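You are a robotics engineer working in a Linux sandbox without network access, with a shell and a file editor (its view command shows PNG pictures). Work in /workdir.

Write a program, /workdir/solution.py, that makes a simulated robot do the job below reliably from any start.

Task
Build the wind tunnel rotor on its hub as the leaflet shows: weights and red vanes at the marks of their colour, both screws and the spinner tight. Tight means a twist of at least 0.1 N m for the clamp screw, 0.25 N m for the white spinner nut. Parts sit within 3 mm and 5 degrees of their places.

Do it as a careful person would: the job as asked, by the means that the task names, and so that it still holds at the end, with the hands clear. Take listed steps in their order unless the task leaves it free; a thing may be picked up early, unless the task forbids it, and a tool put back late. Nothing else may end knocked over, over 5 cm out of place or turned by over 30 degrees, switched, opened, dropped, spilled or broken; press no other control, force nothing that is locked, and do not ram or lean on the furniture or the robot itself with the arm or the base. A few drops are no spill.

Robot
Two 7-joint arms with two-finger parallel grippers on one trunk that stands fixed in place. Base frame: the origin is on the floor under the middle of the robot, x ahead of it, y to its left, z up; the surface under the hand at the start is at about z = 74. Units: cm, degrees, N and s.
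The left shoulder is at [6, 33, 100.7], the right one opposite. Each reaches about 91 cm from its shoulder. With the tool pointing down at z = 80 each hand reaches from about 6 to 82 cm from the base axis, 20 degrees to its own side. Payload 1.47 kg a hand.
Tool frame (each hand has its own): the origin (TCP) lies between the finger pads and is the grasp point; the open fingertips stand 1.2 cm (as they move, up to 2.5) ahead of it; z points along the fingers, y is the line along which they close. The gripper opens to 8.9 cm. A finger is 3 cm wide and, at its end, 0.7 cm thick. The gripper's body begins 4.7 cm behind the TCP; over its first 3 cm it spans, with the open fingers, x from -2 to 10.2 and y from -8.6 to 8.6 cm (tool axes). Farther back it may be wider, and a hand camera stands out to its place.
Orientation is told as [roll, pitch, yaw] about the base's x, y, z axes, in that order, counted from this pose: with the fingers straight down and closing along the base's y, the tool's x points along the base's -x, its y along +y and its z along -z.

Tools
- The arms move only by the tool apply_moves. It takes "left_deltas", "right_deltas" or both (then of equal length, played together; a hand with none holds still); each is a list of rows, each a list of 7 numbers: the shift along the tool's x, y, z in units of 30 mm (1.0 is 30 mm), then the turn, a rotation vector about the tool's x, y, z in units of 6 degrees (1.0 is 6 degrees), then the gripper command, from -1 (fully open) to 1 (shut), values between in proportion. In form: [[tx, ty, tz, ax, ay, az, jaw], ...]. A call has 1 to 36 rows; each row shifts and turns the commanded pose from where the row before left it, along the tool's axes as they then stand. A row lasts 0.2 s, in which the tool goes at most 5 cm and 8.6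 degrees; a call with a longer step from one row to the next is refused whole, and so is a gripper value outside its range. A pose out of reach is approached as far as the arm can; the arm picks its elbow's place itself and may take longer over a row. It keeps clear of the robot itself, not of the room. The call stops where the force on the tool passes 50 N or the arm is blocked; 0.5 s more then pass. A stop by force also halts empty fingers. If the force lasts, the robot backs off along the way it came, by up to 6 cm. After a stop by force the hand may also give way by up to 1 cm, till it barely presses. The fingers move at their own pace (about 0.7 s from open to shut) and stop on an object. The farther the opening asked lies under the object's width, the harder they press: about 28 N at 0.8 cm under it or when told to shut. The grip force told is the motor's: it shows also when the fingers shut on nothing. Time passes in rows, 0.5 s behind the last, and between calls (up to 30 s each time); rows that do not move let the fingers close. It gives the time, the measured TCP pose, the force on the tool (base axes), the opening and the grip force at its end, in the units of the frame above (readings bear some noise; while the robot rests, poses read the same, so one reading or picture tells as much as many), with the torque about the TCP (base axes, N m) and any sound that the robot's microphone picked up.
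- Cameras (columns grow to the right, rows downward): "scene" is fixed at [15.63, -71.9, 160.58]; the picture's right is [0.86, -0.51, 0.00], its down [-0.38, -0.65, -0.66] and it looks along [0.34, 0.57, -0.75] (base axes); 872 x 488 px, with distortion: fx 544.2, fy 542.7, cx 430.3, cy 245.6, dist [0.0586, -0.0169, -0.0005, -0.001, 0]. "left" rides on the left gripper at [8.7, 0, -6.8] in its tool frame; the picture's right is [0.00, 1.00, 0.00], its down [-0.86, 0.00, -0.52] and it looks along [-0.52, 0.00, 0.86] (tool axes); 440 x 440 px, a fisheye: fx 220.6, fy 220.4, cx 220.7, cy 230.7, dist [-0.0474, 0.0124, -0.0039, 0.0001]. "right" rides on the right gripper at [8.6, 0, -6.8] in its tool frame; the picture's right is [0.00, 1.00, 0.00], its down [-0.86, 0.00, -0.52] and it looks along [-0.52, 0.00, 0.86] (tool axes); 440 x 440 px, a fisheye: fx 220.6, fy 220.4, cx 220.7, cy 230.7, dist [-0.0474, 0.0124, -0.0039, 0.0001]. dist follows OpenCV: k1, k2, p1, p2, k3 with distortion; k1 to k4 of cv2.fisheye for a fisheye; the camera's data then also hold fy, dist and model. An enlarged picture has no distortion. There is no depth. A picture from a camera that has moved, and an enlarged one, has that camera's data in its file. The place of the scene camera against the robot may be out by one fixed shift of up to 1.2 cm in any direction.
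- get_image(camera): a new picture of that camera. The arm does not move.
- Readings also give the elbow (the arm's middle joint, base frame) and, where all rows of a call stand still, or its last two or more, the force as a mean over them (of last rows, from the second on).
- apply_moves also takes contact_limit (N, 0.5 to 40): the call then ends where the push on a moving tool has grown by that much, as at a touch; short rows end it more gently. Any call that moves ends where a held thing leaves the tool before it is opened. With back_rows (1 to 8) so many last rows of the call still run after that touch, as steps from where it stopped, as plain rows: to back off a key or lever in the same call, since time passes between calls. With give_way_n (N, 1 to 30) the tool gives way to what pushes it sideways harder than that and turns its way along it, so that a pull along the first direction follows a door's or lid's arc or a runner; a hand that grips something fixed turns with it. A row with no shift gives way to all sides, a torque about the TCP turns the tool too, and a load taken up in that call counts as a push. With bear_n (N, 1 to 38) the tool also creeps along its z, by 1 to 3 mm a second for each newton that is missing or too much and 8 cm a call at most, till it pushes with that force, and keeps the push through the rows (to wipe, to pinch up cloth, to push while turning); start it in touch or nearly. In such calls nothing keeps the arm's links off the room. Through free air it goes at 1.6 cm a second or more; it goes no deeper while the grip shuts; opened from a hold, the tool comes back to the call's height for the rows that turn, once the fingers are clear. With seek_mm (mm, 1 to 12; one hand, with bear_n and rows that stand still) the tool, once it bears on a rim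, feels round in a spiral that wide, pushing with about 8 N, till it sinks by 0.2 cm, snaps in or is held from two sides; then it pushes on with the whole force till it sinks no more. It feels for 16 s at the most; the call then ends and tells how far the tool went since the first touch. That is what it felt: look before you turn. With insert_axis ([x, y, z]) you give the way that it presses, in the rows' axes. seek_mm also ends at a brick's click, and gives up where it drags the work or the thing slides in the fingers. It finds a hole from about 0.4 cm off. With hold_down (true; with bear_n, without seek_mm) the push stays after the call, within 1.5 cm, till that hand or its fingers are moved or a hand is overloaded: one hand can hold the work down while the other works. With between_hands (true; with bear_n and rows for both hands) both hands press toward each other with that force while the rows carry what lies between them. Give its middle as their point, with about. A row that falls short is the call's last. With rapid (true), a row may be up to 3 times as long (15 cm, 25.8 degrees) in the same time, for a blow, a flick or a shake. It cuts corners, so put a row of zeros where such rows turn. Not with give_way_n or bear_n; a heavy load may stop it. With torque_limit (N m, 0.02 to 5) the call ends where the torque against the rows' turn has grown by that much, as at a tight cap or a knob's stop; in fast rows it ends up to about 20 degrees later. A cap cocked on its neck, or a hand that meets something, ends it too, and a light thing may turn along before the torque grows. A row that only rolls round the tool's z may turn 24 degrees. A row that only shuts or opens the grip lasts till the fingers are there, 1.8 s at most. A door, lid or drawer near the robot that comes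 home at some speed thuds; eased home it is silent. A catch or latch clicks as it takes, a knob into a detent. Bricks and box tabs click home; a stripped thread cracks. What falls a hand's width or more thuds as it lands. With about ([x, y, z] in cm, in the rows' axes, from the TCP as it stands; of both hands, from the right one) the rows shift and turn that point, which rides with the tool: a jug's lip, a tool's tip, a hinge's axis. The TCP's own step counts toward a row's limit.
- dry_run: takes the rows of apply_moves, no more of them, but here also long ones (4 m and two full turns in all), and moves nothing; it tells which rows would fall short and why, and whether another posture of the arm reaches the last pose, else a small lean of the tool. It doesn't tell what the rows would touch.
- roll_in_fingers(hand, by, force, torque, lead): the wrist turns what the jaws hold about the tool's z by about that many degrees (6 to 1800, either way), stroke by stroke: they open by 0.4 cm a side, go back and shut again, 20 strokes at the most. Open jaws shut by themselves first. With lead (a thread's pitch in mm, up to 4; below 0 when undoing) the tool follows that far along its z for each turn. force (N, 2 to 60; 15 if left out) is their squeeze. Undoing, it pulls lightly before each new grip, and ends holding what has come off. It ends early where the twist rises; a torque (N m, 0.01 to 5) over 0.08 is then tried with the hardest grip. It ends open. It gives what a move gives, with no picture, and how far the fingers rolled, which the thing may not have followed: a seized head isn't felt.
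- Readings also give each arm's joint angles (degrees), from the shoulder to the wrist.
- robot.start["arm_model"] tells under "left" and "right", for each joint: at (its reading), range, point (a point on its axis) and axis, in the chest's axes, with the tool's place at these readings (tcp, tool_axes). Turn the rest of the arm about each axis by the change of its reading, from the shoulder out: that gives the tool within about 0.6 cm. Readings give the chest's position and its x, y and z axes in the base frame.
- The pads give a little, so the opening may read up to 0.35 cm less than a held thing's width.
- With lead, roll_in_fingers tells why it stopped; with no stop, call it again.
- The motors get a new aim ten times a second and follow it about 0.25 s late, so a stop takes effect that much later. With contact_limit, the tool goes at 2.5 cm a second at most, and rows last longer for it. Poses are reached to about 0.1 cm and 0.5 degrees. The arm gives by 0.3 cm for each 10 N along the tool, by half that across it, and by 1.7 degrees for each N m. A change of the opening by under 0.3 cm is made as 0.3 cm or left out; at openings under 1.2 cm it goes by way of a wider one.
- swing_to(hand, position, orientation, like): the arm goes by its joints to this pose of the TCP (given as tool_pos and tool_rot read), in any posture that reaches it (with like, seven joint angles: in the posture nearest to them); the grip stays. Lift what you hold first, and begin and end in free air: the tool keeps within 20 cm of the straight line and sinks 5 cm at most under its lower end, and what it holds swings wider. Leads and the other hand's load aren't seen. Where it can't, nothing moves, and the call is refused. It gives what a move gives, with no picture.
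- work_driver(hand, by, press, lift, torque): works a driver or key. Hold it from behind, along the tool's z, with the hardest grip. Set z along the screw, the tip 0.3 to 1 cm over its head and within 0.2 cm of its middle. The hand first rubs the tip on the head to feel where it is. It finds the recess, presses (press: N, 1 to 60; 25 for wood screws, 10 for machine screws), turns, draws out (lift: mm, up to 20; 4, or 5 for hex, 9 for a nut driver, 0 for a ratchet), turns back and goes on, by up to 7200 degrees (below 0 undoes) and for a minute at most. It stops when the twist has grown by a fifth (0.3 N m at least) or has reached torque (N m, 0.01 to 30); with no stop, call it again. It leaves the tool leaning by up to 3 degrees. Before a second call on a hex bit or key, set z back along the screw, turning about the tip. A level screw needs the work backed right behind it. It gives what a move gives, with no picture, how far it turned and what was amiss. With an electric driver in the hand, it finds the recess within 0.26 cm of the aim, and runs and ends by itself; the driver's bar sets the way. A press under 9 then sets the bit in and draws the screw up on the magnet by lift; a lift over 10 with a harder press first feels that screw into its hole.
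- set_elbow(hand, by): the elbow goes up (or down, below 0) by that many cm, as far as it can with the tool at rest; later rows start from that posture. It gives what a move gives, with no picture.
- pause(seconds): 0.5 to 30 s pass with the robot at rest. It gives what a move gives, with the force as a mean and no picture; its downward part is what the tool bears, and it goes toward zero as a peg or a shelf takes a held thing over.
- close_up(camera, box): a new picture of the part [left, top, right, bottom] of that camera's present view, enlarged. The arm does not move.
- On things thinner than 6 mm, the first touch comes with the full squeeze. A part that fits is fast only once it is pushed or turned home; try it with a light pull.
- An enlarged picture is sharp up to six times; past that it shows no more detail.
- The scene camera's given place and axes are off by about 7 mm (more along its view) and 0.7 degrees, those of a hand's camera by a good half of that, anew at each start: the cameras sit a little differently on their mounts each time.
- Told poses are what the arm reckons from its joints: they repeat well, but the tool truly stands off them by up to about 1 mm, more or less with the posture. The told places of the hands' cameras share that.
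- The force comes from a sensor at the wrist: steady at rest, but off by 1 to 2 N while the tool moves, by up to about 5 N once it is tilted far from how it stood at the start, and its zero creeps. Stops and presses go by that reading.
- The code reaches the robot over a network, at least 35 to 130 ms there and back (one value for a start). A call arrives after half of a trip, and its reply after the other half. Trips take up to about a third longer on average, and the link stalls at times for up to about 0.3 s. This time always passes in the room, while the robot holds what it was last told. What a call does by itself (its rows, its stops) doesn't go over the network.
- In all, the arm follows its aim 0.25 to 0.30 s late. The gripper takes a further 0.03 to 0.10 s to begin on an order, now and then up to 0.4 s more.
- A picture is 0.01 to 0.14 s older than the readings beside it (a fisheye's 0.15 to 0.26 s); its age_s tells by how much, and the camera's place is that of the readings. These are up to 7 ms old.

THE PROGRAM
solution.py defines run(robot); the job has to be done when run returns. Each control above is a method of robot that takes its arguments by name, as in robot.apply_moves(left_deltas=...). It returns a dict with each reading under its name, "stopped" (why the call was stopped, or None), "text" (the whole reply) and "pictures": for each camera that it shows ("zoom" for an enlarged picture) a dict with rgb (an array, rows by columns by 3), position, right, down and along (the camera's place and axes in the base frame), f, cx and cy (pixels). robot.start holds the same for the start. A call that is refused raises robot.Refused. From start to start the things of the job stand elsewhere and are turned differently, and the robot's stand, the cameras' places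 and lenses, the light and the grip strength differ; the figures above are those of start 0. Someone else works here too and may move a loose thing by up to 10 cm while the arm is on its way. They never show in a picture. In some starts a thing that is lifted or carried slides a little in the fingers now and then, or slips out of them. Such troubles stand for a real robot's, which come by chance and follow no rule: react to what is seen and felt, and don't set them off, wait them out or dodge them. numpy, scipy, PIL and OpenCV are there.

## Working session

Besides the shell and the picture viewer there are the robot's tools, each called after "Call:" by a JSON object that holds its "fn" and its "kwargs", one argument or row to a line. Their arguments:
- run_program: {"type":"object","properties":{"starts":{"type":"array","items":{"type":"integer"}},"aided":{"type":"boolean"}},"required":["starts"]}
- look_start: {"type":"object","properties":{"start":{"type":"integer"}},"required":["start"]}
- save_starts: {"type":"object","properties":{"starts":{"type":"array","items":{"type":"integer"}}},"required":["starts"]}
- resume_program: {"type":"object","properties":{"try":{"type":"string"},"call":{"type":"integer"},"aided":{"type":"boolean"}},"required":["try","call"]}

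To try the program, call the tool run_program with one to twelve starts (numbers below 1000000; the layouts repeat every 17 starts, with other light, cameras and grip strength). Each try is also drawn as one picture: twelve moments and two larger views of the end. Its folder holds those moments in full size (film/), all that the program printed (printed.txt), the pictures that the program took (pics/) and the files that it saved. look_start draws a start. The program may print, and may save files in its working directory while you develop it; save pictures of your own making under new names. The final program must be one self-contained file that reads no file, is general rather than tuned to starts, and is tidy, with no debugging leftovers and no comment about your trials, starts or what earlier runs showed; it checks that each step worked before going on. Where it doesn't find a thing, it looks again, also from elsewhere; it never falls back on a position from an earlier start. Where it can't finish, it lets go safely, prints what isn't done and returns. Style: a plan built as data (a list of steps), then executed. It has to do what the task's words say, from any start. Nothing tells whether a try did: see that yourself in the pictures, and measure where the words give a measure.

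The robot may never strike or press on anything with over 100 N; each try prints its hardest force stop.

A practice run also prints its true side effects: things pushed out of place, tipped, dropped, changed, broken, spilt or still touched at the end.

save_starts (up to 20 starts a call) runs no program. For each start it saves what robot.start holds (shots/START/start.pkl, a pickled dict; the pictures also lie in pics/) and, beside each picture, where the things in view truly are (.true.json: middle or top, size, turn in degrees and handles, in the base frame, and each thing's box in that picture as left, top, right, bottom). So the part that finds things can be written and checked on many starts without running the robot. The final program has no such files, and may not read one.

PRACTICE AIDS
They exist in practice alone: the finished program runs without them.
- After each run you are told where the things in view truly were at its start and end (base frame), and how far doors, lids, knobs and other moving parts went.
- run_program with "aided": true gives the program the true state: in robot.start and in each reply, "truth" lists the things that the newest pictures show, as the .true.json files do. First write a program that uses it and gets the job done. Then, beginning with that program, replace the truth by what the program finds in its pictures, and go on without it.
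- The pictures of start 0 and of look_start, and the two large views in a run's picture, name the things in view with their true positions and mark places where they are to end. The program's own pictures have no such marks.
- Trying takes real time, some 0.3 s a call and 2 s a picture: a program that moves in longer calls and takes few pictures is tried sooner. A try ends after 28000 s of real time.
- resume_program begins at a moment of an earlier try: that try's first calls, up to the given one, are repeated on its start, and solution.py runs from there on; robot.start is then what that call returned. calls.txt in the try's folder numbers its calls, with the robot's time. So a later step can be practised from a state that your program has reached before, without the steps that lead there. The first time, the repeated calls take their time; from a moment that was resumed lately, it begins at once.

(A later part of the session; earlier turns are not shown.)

View /workdir/v/a.png

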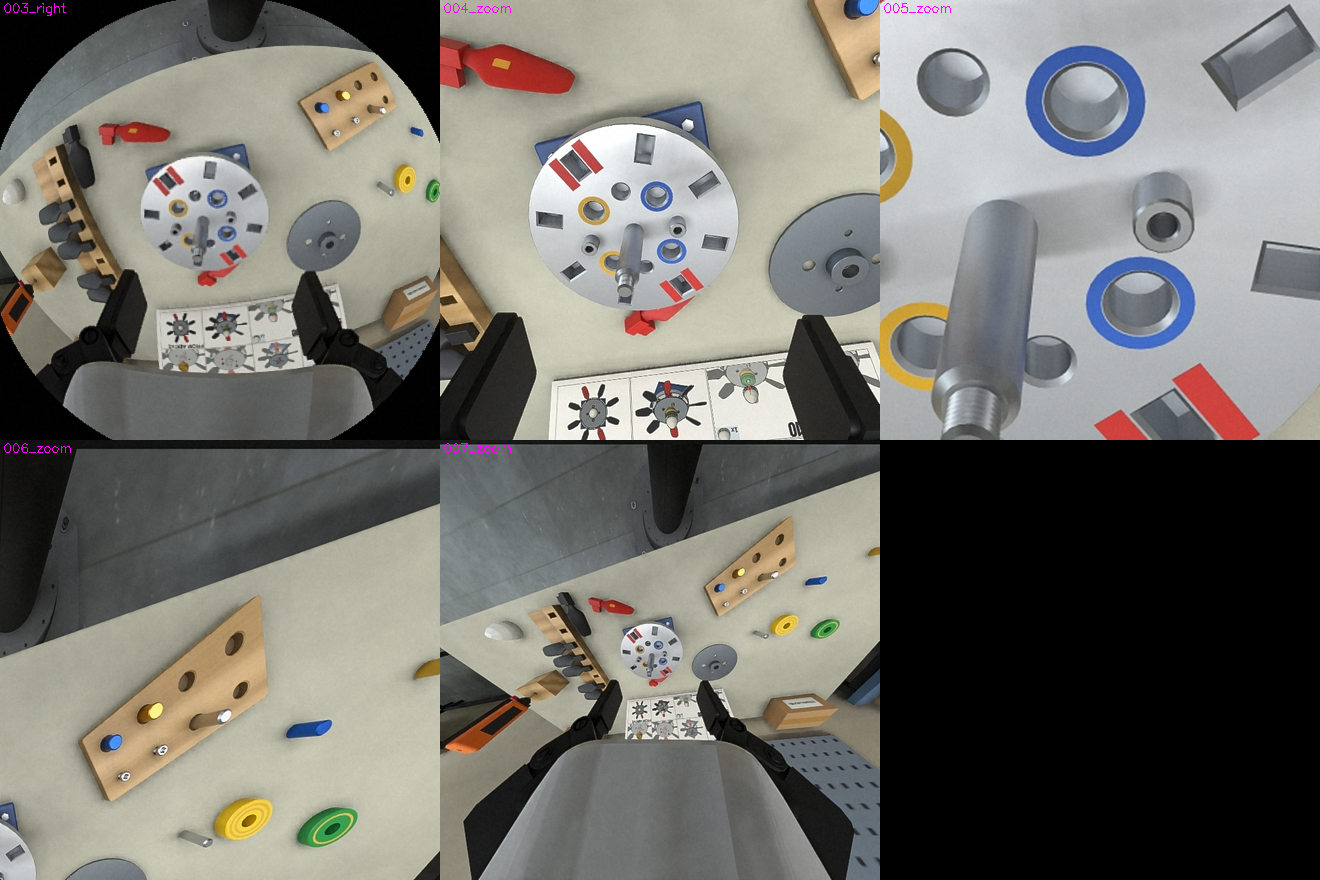

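```bash
mkdir -p /workdir/src /workdir/exp; cd /workdir; cat > src/10_core.py <<'EOF'
import itertools
import math

import cv2
import numpy as np
from scipy import ndimage
from scipy.optimize import least_squares
from scipy.spatial.transform import Rotation

# ---------------------------------------------------------------- geometry
# Lengths are in cm, angles in degrees. A pose is a 4 x 4 matrix.

DOWN = np.diag([-1.0, 1.0, -1.0])      # the tool's axes at orientation [0, 0, 0]
EX, EY, EZ = np.eye(3)


def unit(v):
    v = np.asarray(v, float)
    return v / max(np.linalg.norm(v), 1e-12)


def norm(v):
    return float(np.linalg.norm(v))


def wrap(angle, period=360.0):
    return (angle + period / 2) % period - period / 2


def heading(v):
    return math.degrees(math.atan2(v[1], v[0]))


def ray(angle, length=1.0):
    a = math.radians(angle)
    return np.array([math.cos(a) * length, math.sin(a) * length, 0.0])


def rotm(rotvec):
    """The matrix of a rotation vector given in degrees."""
    return cv2.Rodrigues(np.radians(np.asarray(rotvec, float)))[0]


def rotv(matrix):
    return Rotation.from_matrix(matrix[:3, :3]).as_rotvec(degrees=True)


def pose(p=(0, 0, 0), r=None):
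    m = np.eye(4)
    m[:3, 3] = p
    if r is not None:
        m[:3, :3] = r
    return m


def shift(x=0.0, y=0.0, z=0.0):
    return pose((x, y, z))


def turn(x=0.0, y=0.0, z=0.0):
    return pose(r=rotm((x, y, z)))


def inv(m):
    return pose(-m[:3, :3].T @ m[:3, 3], m[:3, :3].T)


def put(m, points):
    return np.asarray(points, float) @ m[:3, :3].T + m[:3, 3]


def moved(m, step):
    return pose(m[:3, 3] + step, m[:3, :3])


def upright(p, yaw):
    """The tool pointing straight down; its camera stands on the side yaw + 180."""
    return pose(p, rotm((0, 0, yaw)) @ DOWN)


def tilt_of(m, axis=EZ):
    return math.degrees(math.acos(np.clip(m[:3, 2] @ axis, -1, 1)))


def yaw_of(m):
    return heading(m[:3, 0])


def align(a, b):
    """The smallest rotation that takes direction a to direction b."""
    a, b = unit(a), unit(b)
    axis = np.cross(a, b)
    return rotm(unit(axis) * math.degrees(math.atan2(norm(axis), a @ b)))


def gap(a, b):
    """Distance and angle between two poses."""
    return norm(a[:3, 3] - b[:3, 3]), norm(rotv(a[:3, :3].T @ b[:3, :3]))


class Trouble(Exception):
    """A step did not work out."""


# -------------------------------------------------------------- kinematics

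class Chain:
    """An arm's joints, for judging reach and for choosing which way to turn the wrist."""

    def __init__(self, model, chest):
        self.at = np.array(model["at"], float)
        self.limits = np.array(model["range"], float)
        self.points = put(chest, model["point"])
        self.axes = np.array([unit(chest[:3, :3] @ a) for a in model["axis"]])
        axes = Rotation.from_matrix(np.array(model["tool_axes"]).T).as_matrix()
        self.tool = chest @ pose(model["tcp"], axes)
        self.shoulder = self.points[0]
        self.sense = self.axes[0][2]
        self.wrist = put(inv(self.tool), self.points[5])

    def forward(self, q):
        """The tool's pose, and a point and the axis of each joint."""
        r, t = np.eye(3), np.zeros(3)
        points, axes = np.empty((7, 3)), np.empty((7, 3))
        for i in range(7):
            points[i], axes[i] = r @ self.points[i] + t, r @ self.axes[i]
            r = rotm(axes[i] * (q[i] - self.at[i])) @ r
            t = points[i] - r @ self.points[i]
        return pose(t, r) @ self.tool, points, axes

    def solve(self, goal, margin=6.0):
        """Joint angles for this pose with the elbow up, or None if it is out of easy reach."""
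        to = goal[:3, 3] - 20 * goal[:3, 2] - self.shoulder
        if norm(to) > 74:
            return None
        q = np.array([self.sense * heading(to), 10, 0, 95, 0, 70, 0], float)
        rest = np.array([0, 0, 1.0, 0, 0.15, 0, 0])
        for step in range(40):
            now, points, axes = self.forward(q)
            if step == 0:
                x = now[:3, :3].T @ align(goal[:3, 2], now[:3, 2]) @ goal[:3, 0]
                q[6] += heading(x) * np.sign(axes[6] @ now[:3, 2])
                continue
            error = np.r_[(goal[:3, 3] - now[:3, 3]) / 30,
                          np.radians(rotv(goal[:3, :3] @ now[:3, :3].T))]
            jac = np.vstack([np.cross(axes, now[:3, 3] - points).T / 30, axes.T])
            back = jac.T @ np.linalg.inv(jac @ jac.T + 2e-4 * np.eye(6))
            pull = (np.eye(7) - back @ jac) @ (-rest * q) * (0.5 if step < 12 else 0)
            change = np.degrees(back @ error) + pull
            q += change * min(1.0, 25 / max(np.abs(change).max(), 1e-9))
            q[3] = min(q[3], 160.0)
            if step > 12 and norm(error) < 1e-3:
                q[6] = wrap(q[6])
                inside = (q[:6] > self.limits[:6, 0] + margin) & (q[:6] < self.limits[:6, 1] - margin)
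                return q if inside.all() and q[3] < 152 else None
        return None


# ----------------------------------------------------------------- cameras

class View:
    """A picture with the place and the lens of its camera."""

    def __init__(self, picture, fix=None):
        self.rgb = picture["rgb"]
        axes = np.column_stack([picture["right"], picture["down"], picture["along"]])
        self.told = pose(picture["position"], Rotation.from_matrix(axes).as_matrix())
        self.f = np.array([picture["f"], picture.get("fy", picture["f"])], float)
        self.centre = np.array([picture["cx"], picture["cy"]], float)
        self.model = picture.get("model")
        self.dist = picture.get("dist")
        self.size = np.array(self.rgb.shape[1::-1])
        self.correct(np.eye(4) if fix is None else fix)

    def correct(self, fix):
        self.pose = self.told @ fix
        self.eye = self.pose[:3, 3]

    def project(self, points, camera=None):
        camera = self.pose if camera is None else camera
        c = (np.asarray(points, float) - camera[:3, 3]) @ camera[:3, :3]
        if self.model == "fisheye":
            r = np.maximum(np.hypot(c[..., 0], c[..., 1]), 1e-9)
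            a = np.arctan2(r, c[..., 2])
            bent = a * (1 + sum(k * a ** (2 * i + 2) for i, k in enumerate(self.dist)))
            xy = c[..., :2] * (bent / r)[..., None]
        else:
            xy = c[..., :2] / np.maximum(c[..., 2:], 0.3)
            if self.model == "radial":
                r2 = np.minimum((xy ** 2).sum(-1, keepdims=True), 2.0)
                xy = xy * (1 + self.dist[0] * r2 + self.dist[1] * r2 ** 2)
        return xy * self.f + self.centre

    def rays(self, pixels):
        xy = (np.asarray(pixels, float) - self.centre) / self.f
        r = np.maximum(np.linalg.norm(xy, axis=-1, keepdims=True), 1e-9)
        a = r.copy()
        if self.model == "fisheye":
            for _ in range(6):
                a = r / (1 + sum(k * a ** (2 * i + 2) for i, k in enumerate(self.dist)))
            c = np.concatenate([xy / r * np.sin(a), np.cos(a)], -1)
        else:
            for _ in range(6 if self.model == "radial" else 0):
                a = r / (1 + self.dist[0] * a ** 2 + self.dist[1] * a ** 4)
            c = np.concatenate([xy / r * a, np.ones_like(a)], -1)
        c = c @ self.pose[:3, :3].T
        return c / np.linalg.norm(c, axis=-1, keepdims=True)

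    def at_height(self, pixels, z):
        d = self.rays(pixels)
        return self.eye + d * (z - self.eye[2]) / np.minimum(d[..., 2:], -1e-3)

    def shows(self, pixels, border=0):
        return ((pixels >= border) & (pixels <= self.size - 1 - border)).all(-1)
EOF
cat > src/30_arm.py <<'EOF'


# ------------------------------------------------------------------ an arm

FULL_OPENING = 8.87


class Arm:
    """One arm with its gripper and camera."""

    def __init__(self, robot, name):
        start = robot.start
        self.robot, self.name, self.reading = robot, name, start
        chest = pose(start["chest position"], np.array(start["chest axes"], float).T)
        self.chain = Chain(start["arm_model"][name], chest)
        self.aim = self.pose
        self.opening = FULL_OPENING
        self.lens = View(start["pictures"][name])
        self.mount = inv(self.pose) @ self.lens.told
        self.fix = np.eye(4)

    def read(self, what):
        return np.array(self.reading[f"{self.name}_{what}"], float)

    @property
    def pose(self):
        r = Rotation.from_euler("xyz", self.read("tool_rot"), degrees=True).as_matrix()
        return pose(self.read("tool_pos"), r @ DOWN)

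    @property
    def width(self):
        return float(self.read("gripper_width"))

    @property
    def camera(self):
        """The camera's pose in the tool's frame."""
        return self.mount @ self.fix

    def rows(self, path):
        jaw = float(np.clip(1 - 2 * self.opening / FULL_OPENING, -1, 1))
        rows, last = [], self.aim
        for p in path:
            step = inv(last) @ p
            rows.append([*map(float, step[:3, 3] / 3), *map(float, rotv(step) / 6), jaw])
            last = p
        return rows

    def follow(self, path, **options):
        """Plays a list of poses. Returns why it was stopped, or None."""
        for i in range(0, len(path), 36):
            part = path[i:i + 36]
            self.reading = self.robot.apply_moves(**{self.name + "_deltas": self.rows(part)}, **options)
            self.aim = part[-1]
            if self.reading["stopped"]:
                self.aim = self.pose
                return self.reading["stopped"]
        return None

    def line(self, goal, step=4.0, start=None):
        start = self.aim if start is None else start
        way, spin = goal[:3, 3] - start[:3, 3], rotv(goal[:3, :3] @ start[:3, :3].T)
        n = max(1, math.ceil(max(norm(way) / step, norm(spin) / min(8.0, 3 * step + 1))))
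        return [pose(start[:3, 3] + way * k / n, rotm(spin * k / n) @ start[:3, :3])
                for k in range(1, n + 1)]

    def glide(self, goal, step=4.0):
        """A straight path on which the wrist turns the way that its joints allow."""
        q0, q1 = self.read("joint angles"), self.chain.solve(goal, margin=0)
        if q1 is None:
            return self.line(goal, step)
        first, last = self.chain.forward(q0)[0], self.chain.forward(q1)[0]
        e0, e1 = rotv(inv(first) @ self.aim), rotv(inv(last) @ goal)
        path = []
        for s in np.linspace(0, 1, 13)[1:]:
            r = self.chain.forward(q0 + (q1 - q0) * s)[0][:3, :3] @ rotm(e0 + (e1 - e0) * s)
            path.append(pose(self.aim[:3, 3] * (1 - s) + goal[:3, 3] * s, r))
        fine, before = [], self.aim
        for p in path:
            fine += self.line(p, 0.4, before)
            before = p
        rows, before = [], self.aim
        for p, after in zip(fine, fine[1:]):
            far, angle = gap(before, after)
            if far > step or angle > 8.3:
                rows.append(p)
                before = p
        return rows + [goal]

    def picture(self):
        return View(self.robot.get_image(camera=self.name)["pictures"][self.name], self.fix)

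    def close_up(self, points, border=0.0):
        """An enlarged picture that holds these points and a border (cm) round them."""
        camera = self.pose @ self.camera
        points = np.atleast_2d(points)
        c = put(inv(camera), points)
        depth = np.maximum(c[:, 2:], 1.0)
        xy = c[:, :2] / depth
        low, high = (xy - border / depth).min(0), (xy + border / depth).max(0)
        middle, half = (low + high) / 2, max((high - low).max() / 2, 0.165)
        box = self.box_for(np.clip(middle, -1.1, 1.1), min(half, 1.2))
        return View(self.robot.close_up(camera=self.name, box=box)["pictures"]["zoom"], self.fix)

    def box_for(self, middle, half):
        """The part of the fisheye picture whose enlargement is this square of the image plane."""
        s = np.linspace(-1, 1, 9)
        one = np.ones(9)

        def side(x, y):
            return self.lens.project(np.c_[middle[0] + half * x, middle[1] + half * y, one], np.eye(4))
        box = [side(-one, s)[:, 0].max(), side(s, -one)[:, 1].max(),
               side(one, s)[:, 0].min(), side(s, one)[:, 1].min()]
        for i in (0, 1):
            centre = (box[i] + box[i + 2]) / 2
            box[i], box[i + 2] = min(box[i], centre - 12), max(box[i + 2], centre + 12)
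        return [int(np.clip(round(v), 0, self.lens.size[i % 2] - 1)) for i, v in enumerate(box)]
EOF
cat > build.sh <<'EOF'
#!/bin/bash
# build.sh [experiment]  -> solution.py
cd /workdir
if [ -n "$1" ]; then cat src/*.py exp/common.py exp/$1.py > solution.py; else cat src/*.py > solution.py; fi
python3 -m py_compile solution.py && echo built $(wc -l < solution.py)
EOF
chmod +x build.sh
cat > exp/common.py <<'EOF'


import pickle, time
SHOTS=[]
def keep(tag,v,arm):
    SHOTS.append(dict(tag=tag,png=cv2.imencode('.png',v.rgb)[1],told=v.told,f=v.f,centre=v.centre,model=v.model,dist=v.dist,tool=arm.pose,hand=arm.name,mount=arm.mount,width=arm.width,q=arm.read('joint angles'))); return v
def dump(name='shots.pkl'):
    pickle.dump(SHOTS,open(name,'wb'))
def goto(a,g,still=2,step=4.0):
    t=time.time(); p=a.glide(g,step); s=a.follow(p+[g]*still)
    print('goto',a.name,np.round(g[:3,3],1),len(p),'err %.2f %.2f'%gap(a.pose,g),s,a.read('joint angles'),None if a.chain.solve(g) is None else np.round(a.chain.solve(g)),'%.1fs'%(time.time()-t))
def look_pose(a,target,az,el,dist,up=15):
    # camera at azimuth az / elevation el from target; target `up` degrees above the optical axis
    eye=np.asarray(target,float)+dist*(math.cos(math.radians(el))*ray(az)+math.sin(math.radians(el))*EZ)
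    z=unit(target-eye); x=np.cross(z,ray(az+180)) if False else ray(az-90)
    y=np.cross(z,x)
    cam=pose(eye,np.column_stack([x,y,z]))@turn(x=-up)
    return cam@inv(a.mount)
EOF
cat > dev.py <<'EOF'
import glob,pickle,sys
for _f in sorted(glob.glob('/workdir/src/*.py')): exec(compile(open(_f).read(),_f,'exec'))
np.set_printoptions(precision=3,suppress=True,linewidth=150)
def load(path):
    out=[]
    for s in pickle.load(open(path,'rb')):
        t=s['told']
        v=View(dict(rgb=cv2.imdecode(s['png'],1),right=t[:3,0],down=t[:3,1],along=t[:3,2],position=t[:3,3],f=s['f'][0],fy=s['f'][1],cx=s['centre'][0],cy=s['centre'][1],model=s['model'],dist=s['dist']))
        v.tag=s['tag']; v.tool=s['tool']; v.hand=s['hand']; v.mount=s['mount']; v.width=s['width']; v.q=s['q']; v.extra=s
        if s.get('fix') is not None: v.correct(s['fix'])
        out.append(v)
    return out
def sheet(ims,nc,out,sc=1,labels=None):
    ims=[cv2.resize(np.ascontiguousarray(i),None,fx=sc,fy=sc,interpolation=cv2.INTER_AREA if sc<1 else cv2.INTER_CUBIC) for i in ims]
    ims=[cv2.cvtColor(i,cv2.COLOR_GRAY2RGB) if i.ndim==2 else i for i in ims]
    for k,i in enumerate(ims): cv2.putText(i,str(k if labels is None else labels[k]),(3,13),0,0.45,(255,0,255),1)
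    H=max(i.shape[0] for i in ims); W=max(i.shape[1] for i in ims)
    ims=[cv2.copyMakeBorder(i,0,H-i.shape[0],0,W-i.shape[1],0) for i in ims]
    while len(ims)%nc: ims.append(np.zeros_like(ims[0]))
    cv2.imwrite(out,np.vstack([np.hstack(ims[i:i+nc]) for i in range(0,len(ims),nc)])[:,:,::-1])
class Fake:
    def __init__(s,n): s.start=pickle.load(open(f'/workdir/shots/{n}/start.pkl','rb'))
EOF
python3 - <<'EOF'
exec(open('/workdir/dev.py').read()); exec(open('/workdir/exp/common.py').read())
r=Fake(0)
for h in ('left','right'):
    a=Arm(r,h); print(a.mount, a.chain.solve(a.pose), a.read('joint angles'), gap(a.chain.forward(a.read('joint angles'))[0],a.pose), a.chain.wrist)
    t=time.time()
    for d in (60,66,68,69,70,71,72,73):
        print(d,a.chain.solve(upright(a.chain.shoulder*[1,1,0]+[d,0,77],180)))
    print(time.time()-t)
print(look_pose(a,np.array([52,-4,79.]),180,59,25,0))
import json
v=View(dict(rgb=np.zeros((487,872,3)),**json.load(open('runs/001_start0/pics/008_zoom.json'))))
print(v.at_height([419,180],79))
v=View(r.start['pictures']['scene'])
print(v.at_height([[545,430],[440,146],[572,237],[645,392],[600,352]],74))
EOF
```

```text
[[ 0.    -0.856 -0.518  8.498]
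 [ 1.     0.    -0.    -0.005]
 [ 0.    -0.518  0.856 -6.745]
 [ 0.     0.     0.     1.   ]] [  23.296  -32.675    0.003  114.456   -0.031   98.126 -156.809] [  52.5  -35.3  -17.6  114.3  -10.3   99.5 -143.9] (0.06547351931991417, 0.06718674641361838) [  6.145   4.482 -24.677]
60 [ 0.01  39.029  0.002 95.441  0.008 45.529  0.004]
66 [ 0.01  50.662  0.001 74.734  0.007 54.603  0.003]
68 [ 0.01  55.555  0.001 65.883  0.007 58.561  0.003]
69 [ 0.01  58.386  0.001 60.734  0.007 60.88   0.003]
70 [ 0.011 61.637  0.001 54.798  0.007 63.564  0.003]
71 [ 0.011 65.614  0.001 47.513  0.007 66.873  0.002]
72 [ 0.011 71.377  0.001 36.913  0.006 71.709  0.002]
73 None
0.05710411071777344
[[-0.    -0.856 -0.517  8.71 ]
 [ 1.    -0.    -0.     0.15 ]
 [ 0.    -0.517  0.856 -6.63 ]
 [ 0.     0.     0.     1.   ]] [  40.83    -8.668   -0.     109.896   -0.002   78.775 -139.168] [  37.1   -8.7    3.5  110.     0.5   78.7 -139.6] (0.07541609733322835, 0.07436811874289287) [  5.789  -4.924 -24.674]
60 [ 0.005 39.036  0.    95.412  0.    45.556  0.006]
66 [ 0.005 50.673  0.001 74.698 -0.    54.633  0.005]
68 [ 0.005 55.569  0.001 65.841 -0.    58.594  0.005]
69 [ 0.005 58.402  0.001 60.687 -0.    60.915  0.005]
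70 [ 0.005 61.658  0.001 54.744 -0.    63.602  0.005]
71 [ 0.005 65.641  0.001 47.445 -0.    66.917  0.005]
72 [ 0.005 71.431  0.001 36.798 -0.    71.775  0.005]
73 None
0.0572965145111084
[[-1.    -0.    -0.002 47.818]
 [-0.     1.     0.    -4.148]
 [ 0.002  0.    -1.    93.778]
 [ 0.     0.     0.     1.   ]]
[55.397 -6.559 79.   ]
[[ 50.259 -49.692  74.   ]
 [ 73.767  22.27   74.   ]
 [ 82.026 -18.943  74.   ]
 [ 69.096 -52.895  74.   ]
 [ 67.862 -43.272  74.   ]]
```

```bash
cd /workdir; cat > exp/geo1.py <<'EOF'
def run(robot):
    R=Arm(robot,'right'); L=Arm(robot,'left')
    def shots(a,tag,target,views,zooms):
        target=np.array(target,float)
        for az,el,d in views:
            g=look_pose(a,target,az,el,d,up=min(15,max(0,el-59)))
            if a.chain.solve(g) is None: print('skip',tag,az,el); continue
            goto(a,g)
            for k,(off,r) in enumerate(zooms):
                keep(f'{tag}{k}_{az}_{el}',a.close_up(target+off,r),a)
    goto(L,upright([30,40,110],0))
    hub=[55,-5.5,79]
    shots(R,'hub',hub,[(a,72,22) for a in (180,135,90,45,0,-45,-90,-135)]+[(a,59,32) for a in (180,)]+[(a,30,25) for a in (180,225,135)]+[(180,10,24)],[((0,0,0),9.5),((0,0,0),4.5),((0,0,4),5.5)])
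    goto(R,upright([40,-15,100],0))
    shots(R,'red',[43.2,-17.6,75.1],[(a,70,25) for a in (180,135,90,45,0,-45,-90,-135)]+[(a,28,22) for a in (250,210,165,120)]+[(170,8,22)],[((0,0,0),6.8),((-.5,-3,0),3)])
    goto(R,upright([40,-25,100],0))
    shots(R,'rack',[54.1,-34.3,76.6],[(a,72,24) for a in (194,104,14)]+[(194,30,22),(194,8,22),(250,25,22),(150,30,22)],[((0,0,0),7),((5,2,0),18)])
    goto(R,upright([40,-45,100],0))
    shots(R,'spin',[50,-48.5,76],[(180,72,20),(100,72,20),(180,10,20),(240,10,20)],[((0,0,0),4.5)])
    goto(R,upright([40,-55,100],0))
    shots(R,'drv',[71.5,-47,86],[(240,12,28),(200,12,28),(160,20,28),(180,45,28),(180,72,27),(120,72,27),(240,72,27)],[((0,0,0),14),((0,0,-4),5)])
    goto(R,upright([35,-35,110],0))
    shots(L,'tray',[38.5,15.5,76],[(a,72,22) for a in (180,270,90)]+[(220,25,20),(180,8,20),(130,25,20)],[((0,0,0),10),((3.0,-1,0),3.5)])
    goto(L,upright([40,20,100],0))
    shots(L,'disc',[61.4,15.4,75],[(a,72,22) for a in (180,270,90)]+[(150,22,32)],[((0,0,0),9),((0,0,0),4.5)])
    shots(L,'ring',[50,35,75],[(a,72,22) for a in (180,270,90)]+[(130,15,22)],[((0,0,0),10)])
    goto(L,upright([40,25,105],0))
    for w in (8.87,6,4,3,2,1.4,0.5,0):
        L.opening=w; L.follow([L.aim]); keep(f'own_{w}',L.close_up(put(L.pose,[0,0,0]),max(w/2+1.5,3.2)),L)
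    # right gripper seen from the left camera
    goto(L,upright([35,35,115],0))
    for yaw in (0,-90):
        goto(R,upright([45,-5,98],yaw))
        g=look_pose(L,np.array([45,-5,106.]),100,15,36,0); goto(L,g)
        for w in ((8.87,5,3,1.5,0) if yaw else (8.87,0)):
            R.opening=w; R.follow([R.aim]); L.reading=R.reading
            keep(f'grip_{yaw}_{w}',L.close_up([45,-5,105],12),L); SHOTS[-1]['other']=R.pose; SHOTS[-1]['ow']=R.width
        keep(f'gripall_{yaw}',L.close_up([45,-5,112],22),L); SHOTS[-1]['other']=R.pose; SHOTS[-1]['ow']=R.width
    dump()
EOF
./build.sh geo1
```

```text
built 387
```

Call:
{"fn": "run_program", "kwargs": {
  "starts": [0],
  "aided": true
}}

```text
start 0: the program ran to its end; ended at 332 s after 198 calls; force stops 0; side effects: none; picture: runs/004_start0/film.png
truly, at the start (base frame, cm): brass balance weight middle [32.3, 41.5, 75.4], turned -33.0 degrees; brass balance weight middle [36.3, 12.9, 76.0], turned -51.0 degrees; blue balance weight middle [37.5, 31.7, 75.4], turned 97.0 degrees; blue balance weight middle [38.9, 9.6, 76.0], turned -51.0 degrees; steel dowel pin middle [49.7, 24.7, 76.2], turned -67.0 degrees; steel dowel pin middle [36.9, 18.8, 76.8], turned -51.0 degrees; black rotor vane middle [58.2, -33.3, 76.6], turned -76.0 degrees; black rotor vane middle [70.4, -30.3, 76.6], turned -76.0 degrees; red gauge vane middle [43.5, -16.6, 75.1], turned 77.0 degrees; black rotor vane middle [62.2, -32.3, 76.6], turned -76.0 degrees; black rotor vane middle [74.5, -29.3, 76.6], turned -76.0 degrees; black rotor vane middle [54.1, -34.3, 76.6], turned -76.0 degrees; red gauge vane middle [67.1, -3.5, 75.1], turned 136.0 degrees; black rotor vane middle [45.5, -27.4, 75.1], turned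 14.0 degrees; rotor clamp disc middle [61.4, 15.4, 75.0], turned 8.0 degrees; yellow power ring middle [47.4, 31.1, 74.9], turned 30.0 degrees
truly, at the end (base frame, cm): brass balance weight middle [32.3, 41.5, 75.4], turned -33.0 degrees; brass balance weight middle [36.3, 12.9, 76.0], turned -51.0 degrees; blue balance weight middle [37.5, 31.7, 75.4], turned 97.0 degrees; blue balance weight middle [38.9, 9.6, 76.0], turned -51.0 degrees; steel dowel pin middle [49.7, 24.7, 76.2], turned -67.0 degrees; steel dowel pin middle [36.9, 18.8, 76.8], turned -51.0 degrees; black rotor vane middle [58.2, -33.3, 76.6], turned -76.0 degrees; black rotor vane middle [70.4, -30.3, 76.6], turned -76.0 degrees; red gauge vane middle [43.5, -16.6, 75.1], turned 77.0 degrees; black rotor vane middle [62.2, -32.3, 76.6], turned -76.0 degrees; black rotor vane middle [74.5, -29.3, 76.6], turned -76.0 degrees; black rotor vane middle [54.1, -34.3, 76.6], turned -76.0 degrees; red gauge vane middle [67.1, -3.5, 75.1], turned 136.0 degrees; black rotor vane middle [45.5, -27.4, 75.1], turned 14.0 degrees; rotor clamp disc middle [61.4, 15.4, 75.0], turned 8.0 degrees; yellow power ring middle [47.4, 31.1, 74.9], turned 30.0 degrees
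 -0.  140.    0.   51. -153.] 9.7s
goto left [38.5 17.2 90.2] 12 err 0.27 0.27 None [ 24.7 -15.9   1.2 145.3   0.7  50.4 -64.8] [ 26. -16.  -0. 145.   0.  51. -64.] 2.4s
goto left [38.5 13.8 90.2] 28 err 0.26 0.21 None [  3.8 -13.8  26.2 141.8   7.8  51.  114.4] [ 31. -13.   0. 142.  -0.  51. 121.] 4.3s
goto left [32.9 10.8 83.6] 36 err 0.19 0.11 None [ 25.7  -5.5  30.8 150.  -43.6  48.1 -50.2] [ 56.  -5.   1. 150. -46.  50. -49.] 6.2s
skip tray 180 8
skip tray 130 25
goto left [ 40.  20. 100.] 8 err 0.20 0.28 None [  26.2  -21.7   -4.5  133.3   -1.9   68.3 -157.5] [  21.  -22.   -0.  133.    0.   69. -159.] 2.0s
goto left [63.1 15.4 89.2] 7 err 0.16 0.32 None [  21.3   28.6   -5.2   91.2    3.1   60.5 -165. ] [  17.   28.    0.   91.    0.   61. -163.] 2.2s
goto left [61.4 17.1 89.2] 12 err 0.24 0.15 None [ 32.9  25.8 -19.9  97.3  10.1  58.7 -80.6] [ 16.  24.   0.  98.   0.  58. -74.] 2.3s
goto left [61.4 13.7 89.2] 28 err 0.18 0.21 None [ 58.6  36.9 -50.6  93.   30.7  65.   90.1] [ 19.  26.  -0.  94.  -0.  59. 109.] 4.7s
skip disc 150 22
goto left [51.7 35.  89.2] 12 err 0.16 0.24 None [ 77.6  29.4 -86.5 124.6  35.   58.8 151.4] [ -3.   3.  -0. 126.  -0.  51. 178.] 2.6s
goto left [50.  36.7 89.2] 40 err 0.14 0.15 None [ 34.7   0.6 -39.5 129.8   0.6  49.8 -95.3] [ -5.   0.   0. 130.   0.  50. -95.] 6.7s
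goto left [50.  33.3 89.2] 28 err 0.14 0.27 None [ 3.250e+01  1.000e-01 -3.290e+01  1.303e+02  0.000e+00  4.950e+01
  8.940e+01] [ -0.  -0.  -0. 130.  -0.  50.  90.] 4.4s
goto left [43.3 43.  81.7] 9 err 0.11 0.09 None [ 11.5   4.7 -45.2 147.5  70.1  50.8  39.2] [-34.   3.   0. 148.  68.  48.  41.] 1.9s
goto left [ 40.  25. 105.] 46 err 0.12 0.37 None [  44.9  -28.1  -24.9  127.2  -11.8   79.2 -155.2] [  13.  -25.   -0.  128.    0.   78. -167.] 7.9s
goto left [ 35.  35. 115.] 56 err 0.13 0.20 None [-41.1 -37.7  22.5 116.3  13.5  98.9 159.2] [ -4. -33.  -0. 117.   0.  97. 176.] 10.7s
goto right [45. -5. 98.] 56 err 0.20 0.36 None [ 2.940e+01  1.700e+00  6.400e+00  1.131e+02 -1.000e-01  6.500e+01
 -1.440e+02] [  36.    2.   -0.  113.   -0.   66. -144.] 9.9s
goto left [ 40.8  18.6 116.3] 13 err 0.17 0.44 None [-13.1 -30.7   7.  124.1  47.5  85.5  89.9] [  1. -31.  -3. 125.  42.  81.  93.] 3.3s
goto right [45. -5. 98.] 12 err 0.20 0.41 None [ 29.7   1.7   6.2 113.1  -0.3  65.1 -53.7] [ 36.   2.   0. 113.  -0.  66. -54.] 2.9s
goto left [ 40.8  18.6 116.3] 1 err 0.16 0.44 None [-13.2 -30.7   7.1 124.1  47.5  85.5  89.9] [  1. -31.  -3. 125.  42.  81.  93.] 1.0s
```

```bash
cd /workdir; ls runs/004_start0; cut -c1-130 runs/004_start0/printed.txt | head -30; python3 - <<'EOF'
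exec(open('/workdir/dev.py').read())
V=load('runs/004_start0/shots.pkl'); print([v.tag for v in V])
s=[v for v in V if v.tag in('hub0_180_72','hub1_180_72','hub0_0_72','hub0_180_30','hub2_180_30','hub2_180_10','hub2_225_30','hub0_135_30','hub2_135_30')]
sheet([v.rgb for v in s],3,'v/a.png',1,[v.tag for v in s])
EOF
```

```text
calls.txt
film
film.png
pics
printed.txt
shots.pkl
solution.py
goto left [ 30.  40. 110.] 56 err 0.24 0.22 None [-61.3 -51.4  24.9 130.6  19.4  97.6 137.4] [-16. -44.  -0. 131.   0.  92. 164.] 
goto right [56.9 -5.6 93.3] 6 err 0.06 0.22 None [  29.3   22.3   -1.3   93.3    0.5   64.4 -152.3] [  28.   22.    0.   93.    0.
goto right [56.2 -6.9 93.3] 6 err 0.04 0.06 None [  32.9   20.1   -6.4   96.8    2.6   63.4 -109.4] [  27.   20.    0.   97.    0.
goto right [54.9 -7.4 93.3] 6 err 0.05 0.32 None [ 40.2  17.5 -14.3 101.    5.1  62.1 -65.6] [ 28.  17.   0. 101.   0.  62. -62.] 
goto right [53.6 -6.7 93.3] 6 err 0.04 0.23 None [ 45.1  16.1 -18.1 103.2   5.8  61.4 -20.3] [ 29.  16.   0. 103.   0.  61. -16.] 
goto right [53.1 -5.4 93.3] 6 err 0.03 0.33 None [ 50.1  17.2 -21.9 102.2   6.8  61.8  26. ] [ 30.  16.  -0. 102.  -0.  62.  30.] 
goto right [53.8 -4.1 93.3] 6 err 0.02 0.27 None [ 56.5  20.8 -29.2  98.6  10.9  63.6  68.9] [31. 18. -0. 99. -0. 63. 76.] 1.6s
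goto right [55.1 -3.6 93.3] 6 err 0.05 0.11 None [ 59.6  25.1 -34.7  94.4  15.2  65.5 111.1] [ 31.  21.  -0.  95.  -0.  64. 121.] 
goto right [56.4 -4.3 93.3] 6 err 0.07 0.10 None [ 64.2  29.4 -43.5  91.7  21.5  67.7 151.1] [ 30.  23.  -0.  92.  -0.  65. 165.] 
goto right [47.2 -5.6 99.8] 45 err 0.08 0.12 None [  38.     3.9   -4.6  107.3    0.4   69.  -146.7] [  34.    4.    0.  107.    0
goto right [44.2 -5.6 89.9] 5 err 0.06 0.12 None [  39.4   -5.    -0.3  142.1  -43.6   26.2 -104.1] [  38.   -5.    1.  142.  -43.
goto right [ 47.5 -13.3  89.9] 40 err 0.14 0.04 None [ 22.8  -8.7   3.4 148.6  37.6  15.6 127. ] [ 28.  -9.  -2. 149.  35.  15. 12
goto right [47.2  2.  89.9] 41 err 0.12 0.18 None [ 40.3  20.3  12.2 105.3 -37.1  64.2 -63.7] [ 53.  20.  -2. 106. -32.  62. -67.]
goto right [42.1 -5.6 85.4] 8 err 0.15 0.38 None [ 40.1   0.    6.4 147.1 -97.8  33.7 -45.7] [ 45.  -0.   1. 147. -98.  33. -46.] 
goto right [ 40. -15. 100.] 10 err 0.13 0.14 None [  41.4  -18.   -12.1  129.5   -3.9   68.2 -148.6] [  28.  -18.   -0.  129.   -0
goto right [ 43.3 -17.7  91.9] 3 err 0.12 0.04 None [  39.2   -9.7  -16.5  135.4   -3.3   54.  -155.1] [  22.   -9.   -0.  135.   
goto right [ 43.2 -17.8  91.9] 6 err 0.09 0.10 None [  34.9   -9.8  -12.3  135.7   -2.5   53.9 -110.8] [  22.  -10.   -0.  135.   
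goto right [ 43.1 -17.7  91.9] 6 err 0.06 0.17 None [ 30.7  -9.9  -8.1 135.9  -1.7  53.8 -66.2] [ 22. -10.  -0. 136.   0.  54. -68
goto right [ 43.  -17.6  91.9] 6 err 0.08 0.04 None [ 26.5  -9.9  -3.9 136.   -0.8  53.8 -21.8] [ 23. -10.  -0. 136.   0.  54. -22
goto right [ 43.1 -17.5  91.9] 6 err 0.08 0.04 None [ 22.5  -9.7   0.3 135.8   0.   53.9  22.8] [ 23. -10.   0. 136.  -0.  54.  23
goto right [ 43.2 -17.4  91.9] 6 err 0.06 0.04 None [ 18.5  -9.3   4.1 135.4   0.8  53.9  67.1] [ 23.  -9.   0. 135.  -0.  54.  68
goto right [ 43.3 -17.5  91.9] 6 err 0.09 0.17 None [ 14.5  -9.3   7.9 135.2   1.5  53.9 111.4] [ 23.  -9.   0. 135.  -0.  54. 113
goto right [ 43.4 -17.6  91.9] 6 err 0.12 0.20 None [ 15.7  -9.3   6.5 135.3   1.2  53.9 156.5] [ 22.  -9.   0. 135.  -0.  54. 157
skip red 250 28
skip red 210 28
skip red 165 28
goto right [ 38.8 -10.3  84.2] 40 err 0.17 0.17 None [ 29.8   6.2  19.2 134.2 -38.   57.4 -45. ] [ 49.   6.  -1. 134. -36.  56. -4
skip red 170 8
goto right [ 40. -25. 100.] 10 err 0.17 0.25 None [  25.3  -25.4  -10.3  135.8   -4.8   69.1 -162.2] [  13.  -25.   -0.  135.   -0
goto right [ 55.4 -34.1  92.8] 42 err 0.18 0.24 None [ -4.8   6.7   3.6 115.7  -0.7  57.8 165.3] [ -1.   7.  -0. 115.  -0.  58. 16
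['hub0_180_72', 'hub1_180_72', 'hub2_180_72', 'hub0_135_72', 'hub1_135_72', 'hub2_135_72', 'hub0_90_72', 'hub1_90_72', 'hub2_90_72', 'hub0_45_72', 'hub1_45_72', 'hub2_45_72', 'hub0_0_72', 'hub1_0_72', 'hub2_0_72', 'hub0_-45_72', 'hub1_-45_72', 'hub2_-45_72', 'hub0_-90_72', 'hub1_-90_72', 'hub2_-90_72', 'hub0_-135_72', 'hub1_-135_72', 'hub2_-135_72', 'hub0_180_59', 'hub1_180_59', 'hub2_180_59', 'hub0_180_30', 'hub1_180_30', 'hub2_180_30', 'hub0_225_30', 'hub1_225_30', 'hub2_225_30', 'hub0_135_30', 'hub1_135_30', 'hub2_135_30', 'hub0_180_10', 'hub1_180_10', 'hub2_180_10', 'red0_180_70', 'red1_180_70', 'red0_135_70', 'red1_135_70', 'red0_90_70', 'red1_90_70', 'red0_45_70', 'red1_45_70', 'red0_0_70', 'red1_0_70', 'red0_-45_70', 'red1_-45_70', 'red0_-90_70', 'red1_-90_70', 'red0_-135_70', 'red1_-135_70', 'red0_120_28', 'red1_120_28', 'rack0_194_72', 'rack1_194_72', 'rack0_104_72', 'rack1_104_72', 'rack0_14_72', 'rack1_14_72', 'rack0_250_25', 'rack1_250_25', 'spin0_180_72', 'spin0_100_72', 'spin0_240_10', 'drv0_240_12', 'drv1_240_12', 'drv0_200_12', 'drv1_200_12', 'drv0_160_20', 'drv1_160_20', 'drv0_180_45', 'drv1_180_45', 'tray0_180_72', 'tray1_180_72', 'tray0_270_72', 'tray1_270_72', 'tray0_90_72', 'tray1_90_72', 'tray0_220_25', 'tray1_220_25', 'disc0_180_72', 'disc1_180_72', 'disc0_270_72', 'disc1_270_72', 'disc0_90_72', 'disc1_90_72', 'ring0_180_72', 'ring0_270_72', 'ring0_90_72', 'ring0_130_15', 'own_8.87', 'own_6', 'own_4', 'own_3', 'own_2', 'own_1.4', 'own_0.5', 'own_0', 'grip_0_8.87', 'grip_0_0', 'gripall_0', 'grip_-90_8.87', 'grip_-90_5', 'grip_-90_3', 'grip_-90_1.5', 'grip_-90_0', 'gripall_-90']
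```

View /workdir/v/a.png

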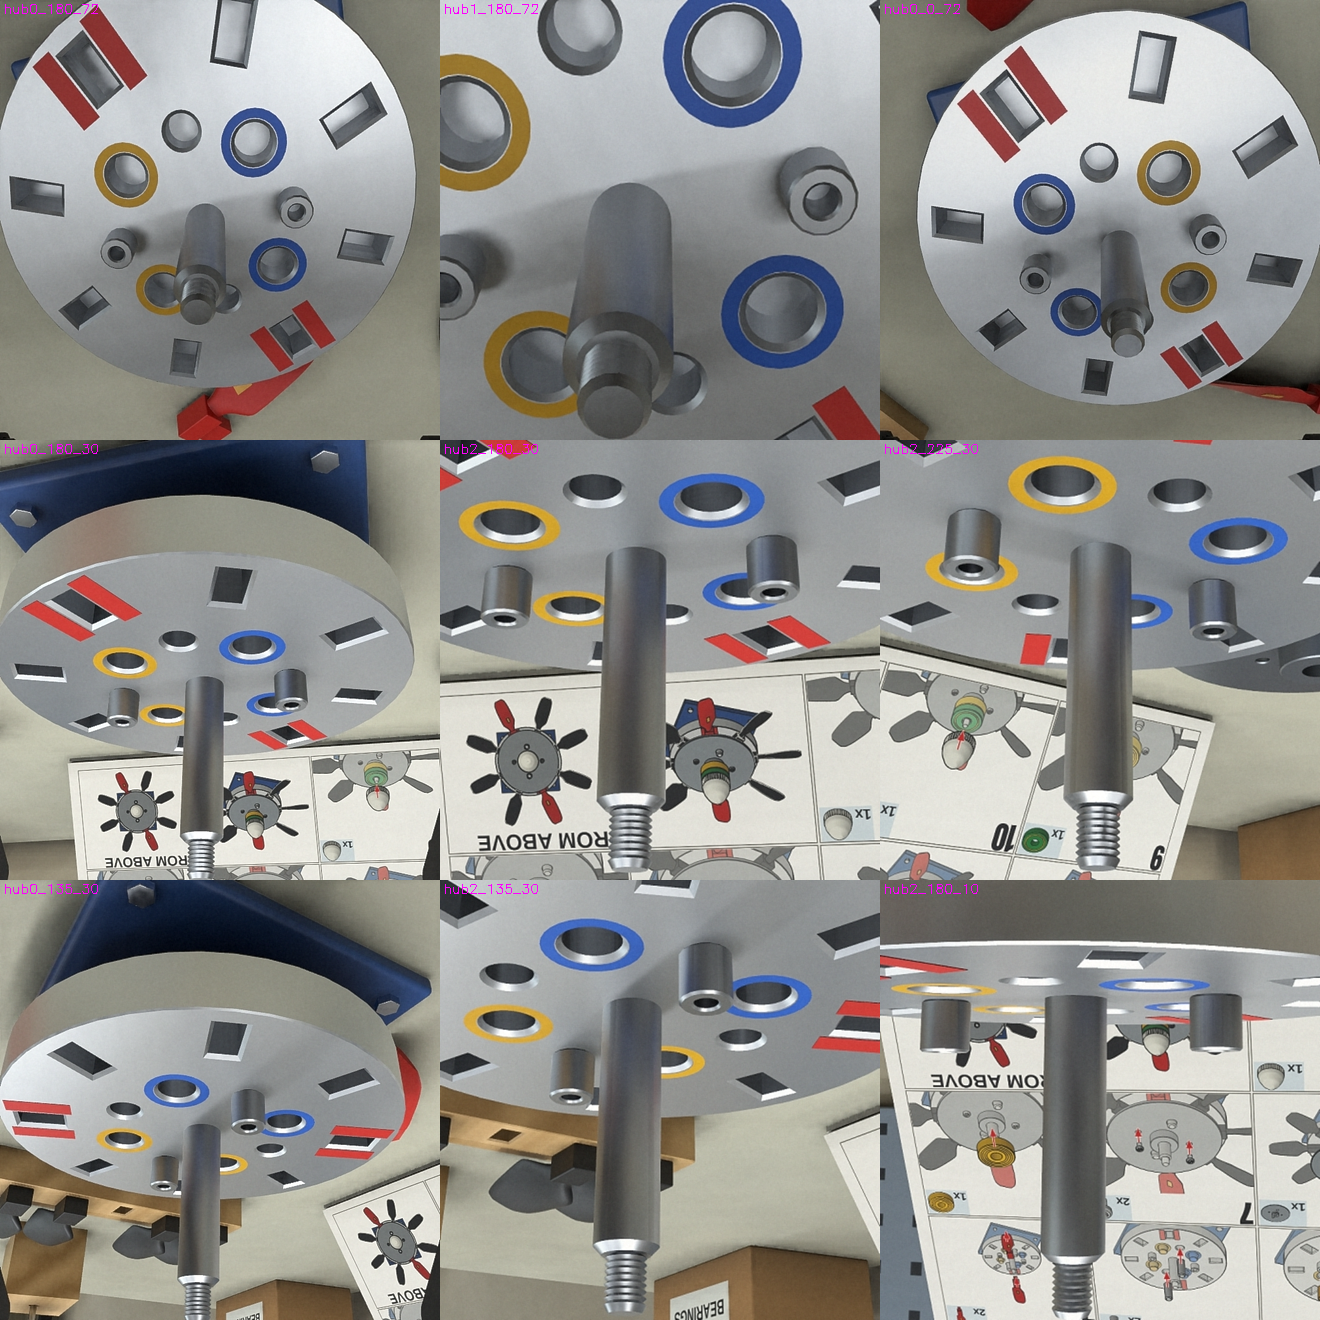

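```bash
cd /workdir; cat > ba0.py <<'EOF'
exec(open('/workdir/dev.py').read())
V=[v for v in load('runs/004_start0/shots.pkl') if v.tag.startswith('hub') and not v.tag.endswith('_10')]
def chan(rgb):
    f=rgb.astype(np.float32)+4; s=f.sum(-1)
    r,g,b=f[...,0]/s,f[...,1]/s,f[...,2]/s
    return dict(red=r-g, blue=b-r, yellow=np.minimum(r,g)-b)
v=V[0]
for px in ([125,175],[253,142],[278,265],[160,289],[85,70],[290,338],[205,212]): print(px,v.at_height(px,79))
def model(x):
    H=pose(x[:3])@turn(z=x[3]); Rw,ro,a0,r0,r1,y0,y1=x[4:11]
    out=[]
    a=np.arange(0,360,10.)
    for k,c in enumerate(('blue','blue','yellow','yellow')):
        n=np.array([ray(t) for t in a]); P=ray(a0+90*k,Rw)+ro*n
        out.append((c,put(H,P),put(H,P+0.1*n)))
    t=np.linspace(.12,.88,8)
    for s in (1,-1):
        for u in (1,-1):
            P=[];N=[]
            for q in t: P+= [[r0+(r1-r0)*q,y0,0],[r0+(r1-r0)*q,y1,0]]; N+=[[0,-1,0],[0,1,0]]
            for q in (.3,.5,.7): P+= [[r0,y0+(y1-y0)*q,0],[r1,y0+(y1-y0)*q,0]]; N+=[[-1,0,0],[1,0,0]]
            P=np.array(P)*[s,u,1];N=np.array(N)*[s,u,1]
            out.append(('red',put(H,P),put(H,P+.1*N)))
    return out
def fixm(x): return pose(x[11:14],rotm(x[14:17]))
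x=np.array([54.9,-5.6,79,38,3.6,1.25,22.5,5.3,8.0,.8,1.5,0,0,0,0,0,0.])
c=np.mean([v.at_height(px,79) for px in ([125,175],[253,142],[278,265],[160,289])],0); x[:2]=c[:2]
x[3]=heading(v.at_height([290,338],79)-v.at_height([85,70],79)); x[6]=heading(v.at_height([278,265],79)-c)-x[3]
print(x)
C=[chan(v.rgb) for v in V]
for it,rng in enumerate((.6,.5,.35,.25,.15,.1,.1)):
    obs=[]
    for v,ch in zip(V,C):
        v.correct(fixm(x)); o=[]
        for c,P,Q in model(x):
            p,q=v.project(P),v.project(Q); n=q-p; n/=np.linalg.norm(n,axis=1)[:,None]
            R=rng*v.f[0]/norm(P[0]-v.eye); s=np.arange(-R-2,R+2,.5)
            pts=p[:,None]+n[:,None]*s[None,:,None]
            prof=cv2.remap(ch[c],pts[...,0].astype(np.float32),pts[...,1].astype(np.float32),cv2.INTER_LINEAR)
            g=-ndimage.gaussian_filter1d(prof,2,axis=1,order=1); k=g[:,2:-2].argmax(1)+2; i=np.arange(len(k))
            d=(g[i,k-1]-g[i,k+1])/(2*(g[i,k-1]-2*g[i,k]+g[i,k+1])-1e-9)
            ok=(g[i,k]>.02)&v.shows(p,R+3)
            o.append((p+n*(s[k]+.5*np.clip(d,-1,1))[:,None],n,ok))
        obs.append([np.concatenate(z) for z in zip(*o)])
    def res(x):
        P=np.concatenate([m[1] for m in model(x)]); F=fixm(x)
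        return np.concatenate([((v.project(P,v.told@F)-e)*n).sum(1)[ok]*norm(x[:3]-v.eye)/v.f[0] for v,(e,n,ok) in zip(V,obs)])
    r=least_squares(res,x,loss='cauchy',f_scale=max(rng/4,.02),max_nfev=15); x=r.x
    print(x,len(r.fun),np.median(abs(r.fun)))
i=0
for v,(e,n,ok) in zip(V,obs):
    rr=r.fun[i:i+ok.sum()]; i+=ok.sum(); J=n[ok]; m=abs(rr)<.1
    print(v.tag,ok.sum(),np.linalg.lstsq(J[m],rr[m],rcond=None)[0],end='; ')
pickle.dump((x,fixm(x)),open('ba0.pkl','wb'))
EOF
python3 ba0.py
```

```text
[125, 175] [53.097 -9.388 79.   ]
[253, 142] [51.798 -4.182 79.   ]
[278, 265] [57.043 -2.841 79.   ]
[160, 289] [58.261 -8.241 79.   ]
[85, 70] [ 49.295 -10.521  79.   ]
[290, 338] [60.895 -1.996 79.   ]
[205, 212] [54.627 -6.116 79.   ]
[55.05  -6.163 79.    36.314  3.6    1.25  22.723  5.3    8.     0.8    1.5    0.     0.     0.     0.     0.     0.   ]
[54.508 -6.249 78.311 36.291  3.69   1.209 22.311  5.632  8.267  0.786  1.58  -0.16  -0.66   0.751  0.808  0.069  0.071] 2640 0.058473430126008655
[54.441 -6.229 77.815 36.589  3.613  1.233 22.48   5.53   8.119  0.76   1.541 -0.089 -1.461  1.698 -0.146 -0.084 -0.368] 4546 0.012810485723065475
[54.44  -6.23  77.83  36.579  3.613  1.236 22.486  5.529  8.12   0.761  1.543 -0.1   -1.419  1.672 -0.073 -0.062 -0.335] 4584 0.011083307968317994
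[54.441 -6.23  77.813 36.619  3.611  1.235 22.49   5.525  8.114  0.761  1.543 -0.086 -1.44   1.7   -0.097 -0.088 -0.389] 4641 0.01087950215770551
[54.442 -6.231 77.797 36.632  3.608  1.234 22.496  5.52   8.108  0.76   1.543 -0.079 -1.459  1.728 -0.117 -0.102 -0.411] 4680 0.010482292501586537
[54.442 -6.231 77.796 36.637  3.607  1.234 22.502  5.517  8.103  0.759  1.543 -0.073 -1.466  1.739 -0.13  -0.115 -0.427] 4685 0.0102144786821299
[54.442 -6.231 77.796 36.636  3.607  1.234 22.502  5.517  8.103  0.759  1.543 -0.074 -1.465  1.739 -0.129 -0.114 -0.425] 4686 0.010186041671793544
hub0_180_72 220 [0.016 0.004]; hub1_180_72 115 [ 0.008 -0.019]; hub2_180_72 177 [ 0.013 -0.018]; hub0_135_72 215 [ 0.01  -0.013]; hub1_135_72 97 [ 0.004 -0.02 ]; hub2_135_72 157 [ 0.01  -0.011]; hub0_90_72 221 [0.007 0.019]; hub1_90_72 116 [-0.013  0.005]; hub2_90_72 196 [-0.004  0.013]; hub0_45_72 212 [0.023 0.009]; hub1_45_72 98 [0.009 0.002]; hub2_45_72 172 [ 0.017 -0.006]; hub0_0_72 232 [0.002 0.023]; hub1_0_72 122 [-0.009  0.   ]; hub2_0_72 209 [-0.005 -0.008]; hub0_-45_72 204 [-0.005  0.02 ]; hub1_-45_72 86 [-0.011  0.006]; hub2_-45_72 149 [-0.011  0.011]; hub0_-90_72 227 [-0.003 -0.002]; hub1_-90_72 124 [-0.011 -0.017]; hub2_-90_72 181 [-0.005  0.004]; hub0_-135_72 198 [-0.032 -0.012]; hub1_-135_72 85 [-0.041 -0.027]; hub2_-135_72 158 [-0.026 -0.014]; hub0_180_59 223 [0.004 0.006]; hub1_180_59 170 [ 0.004 -0.004]; hub2_180_59 181 [-0.007 -0.003]; hub0_180_30 12 [-0.046 -0.015]; hub1_180_30 13 [0.037 0.001]; hub2_180_30 14 [ 0.001 -0.002]; hub0_225_30 10 [-0.002 -0.024]; hub1_225_30 10 [-0.05   0.001]; hub2_225_30 10 [-0.049 -0.003]; hub0_135_30 40 [-0.081  0.003]; hub1_135_30 13 [-0.082  0.012]; hub2_135_30 19 [-0.041 -0.008]; 
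```

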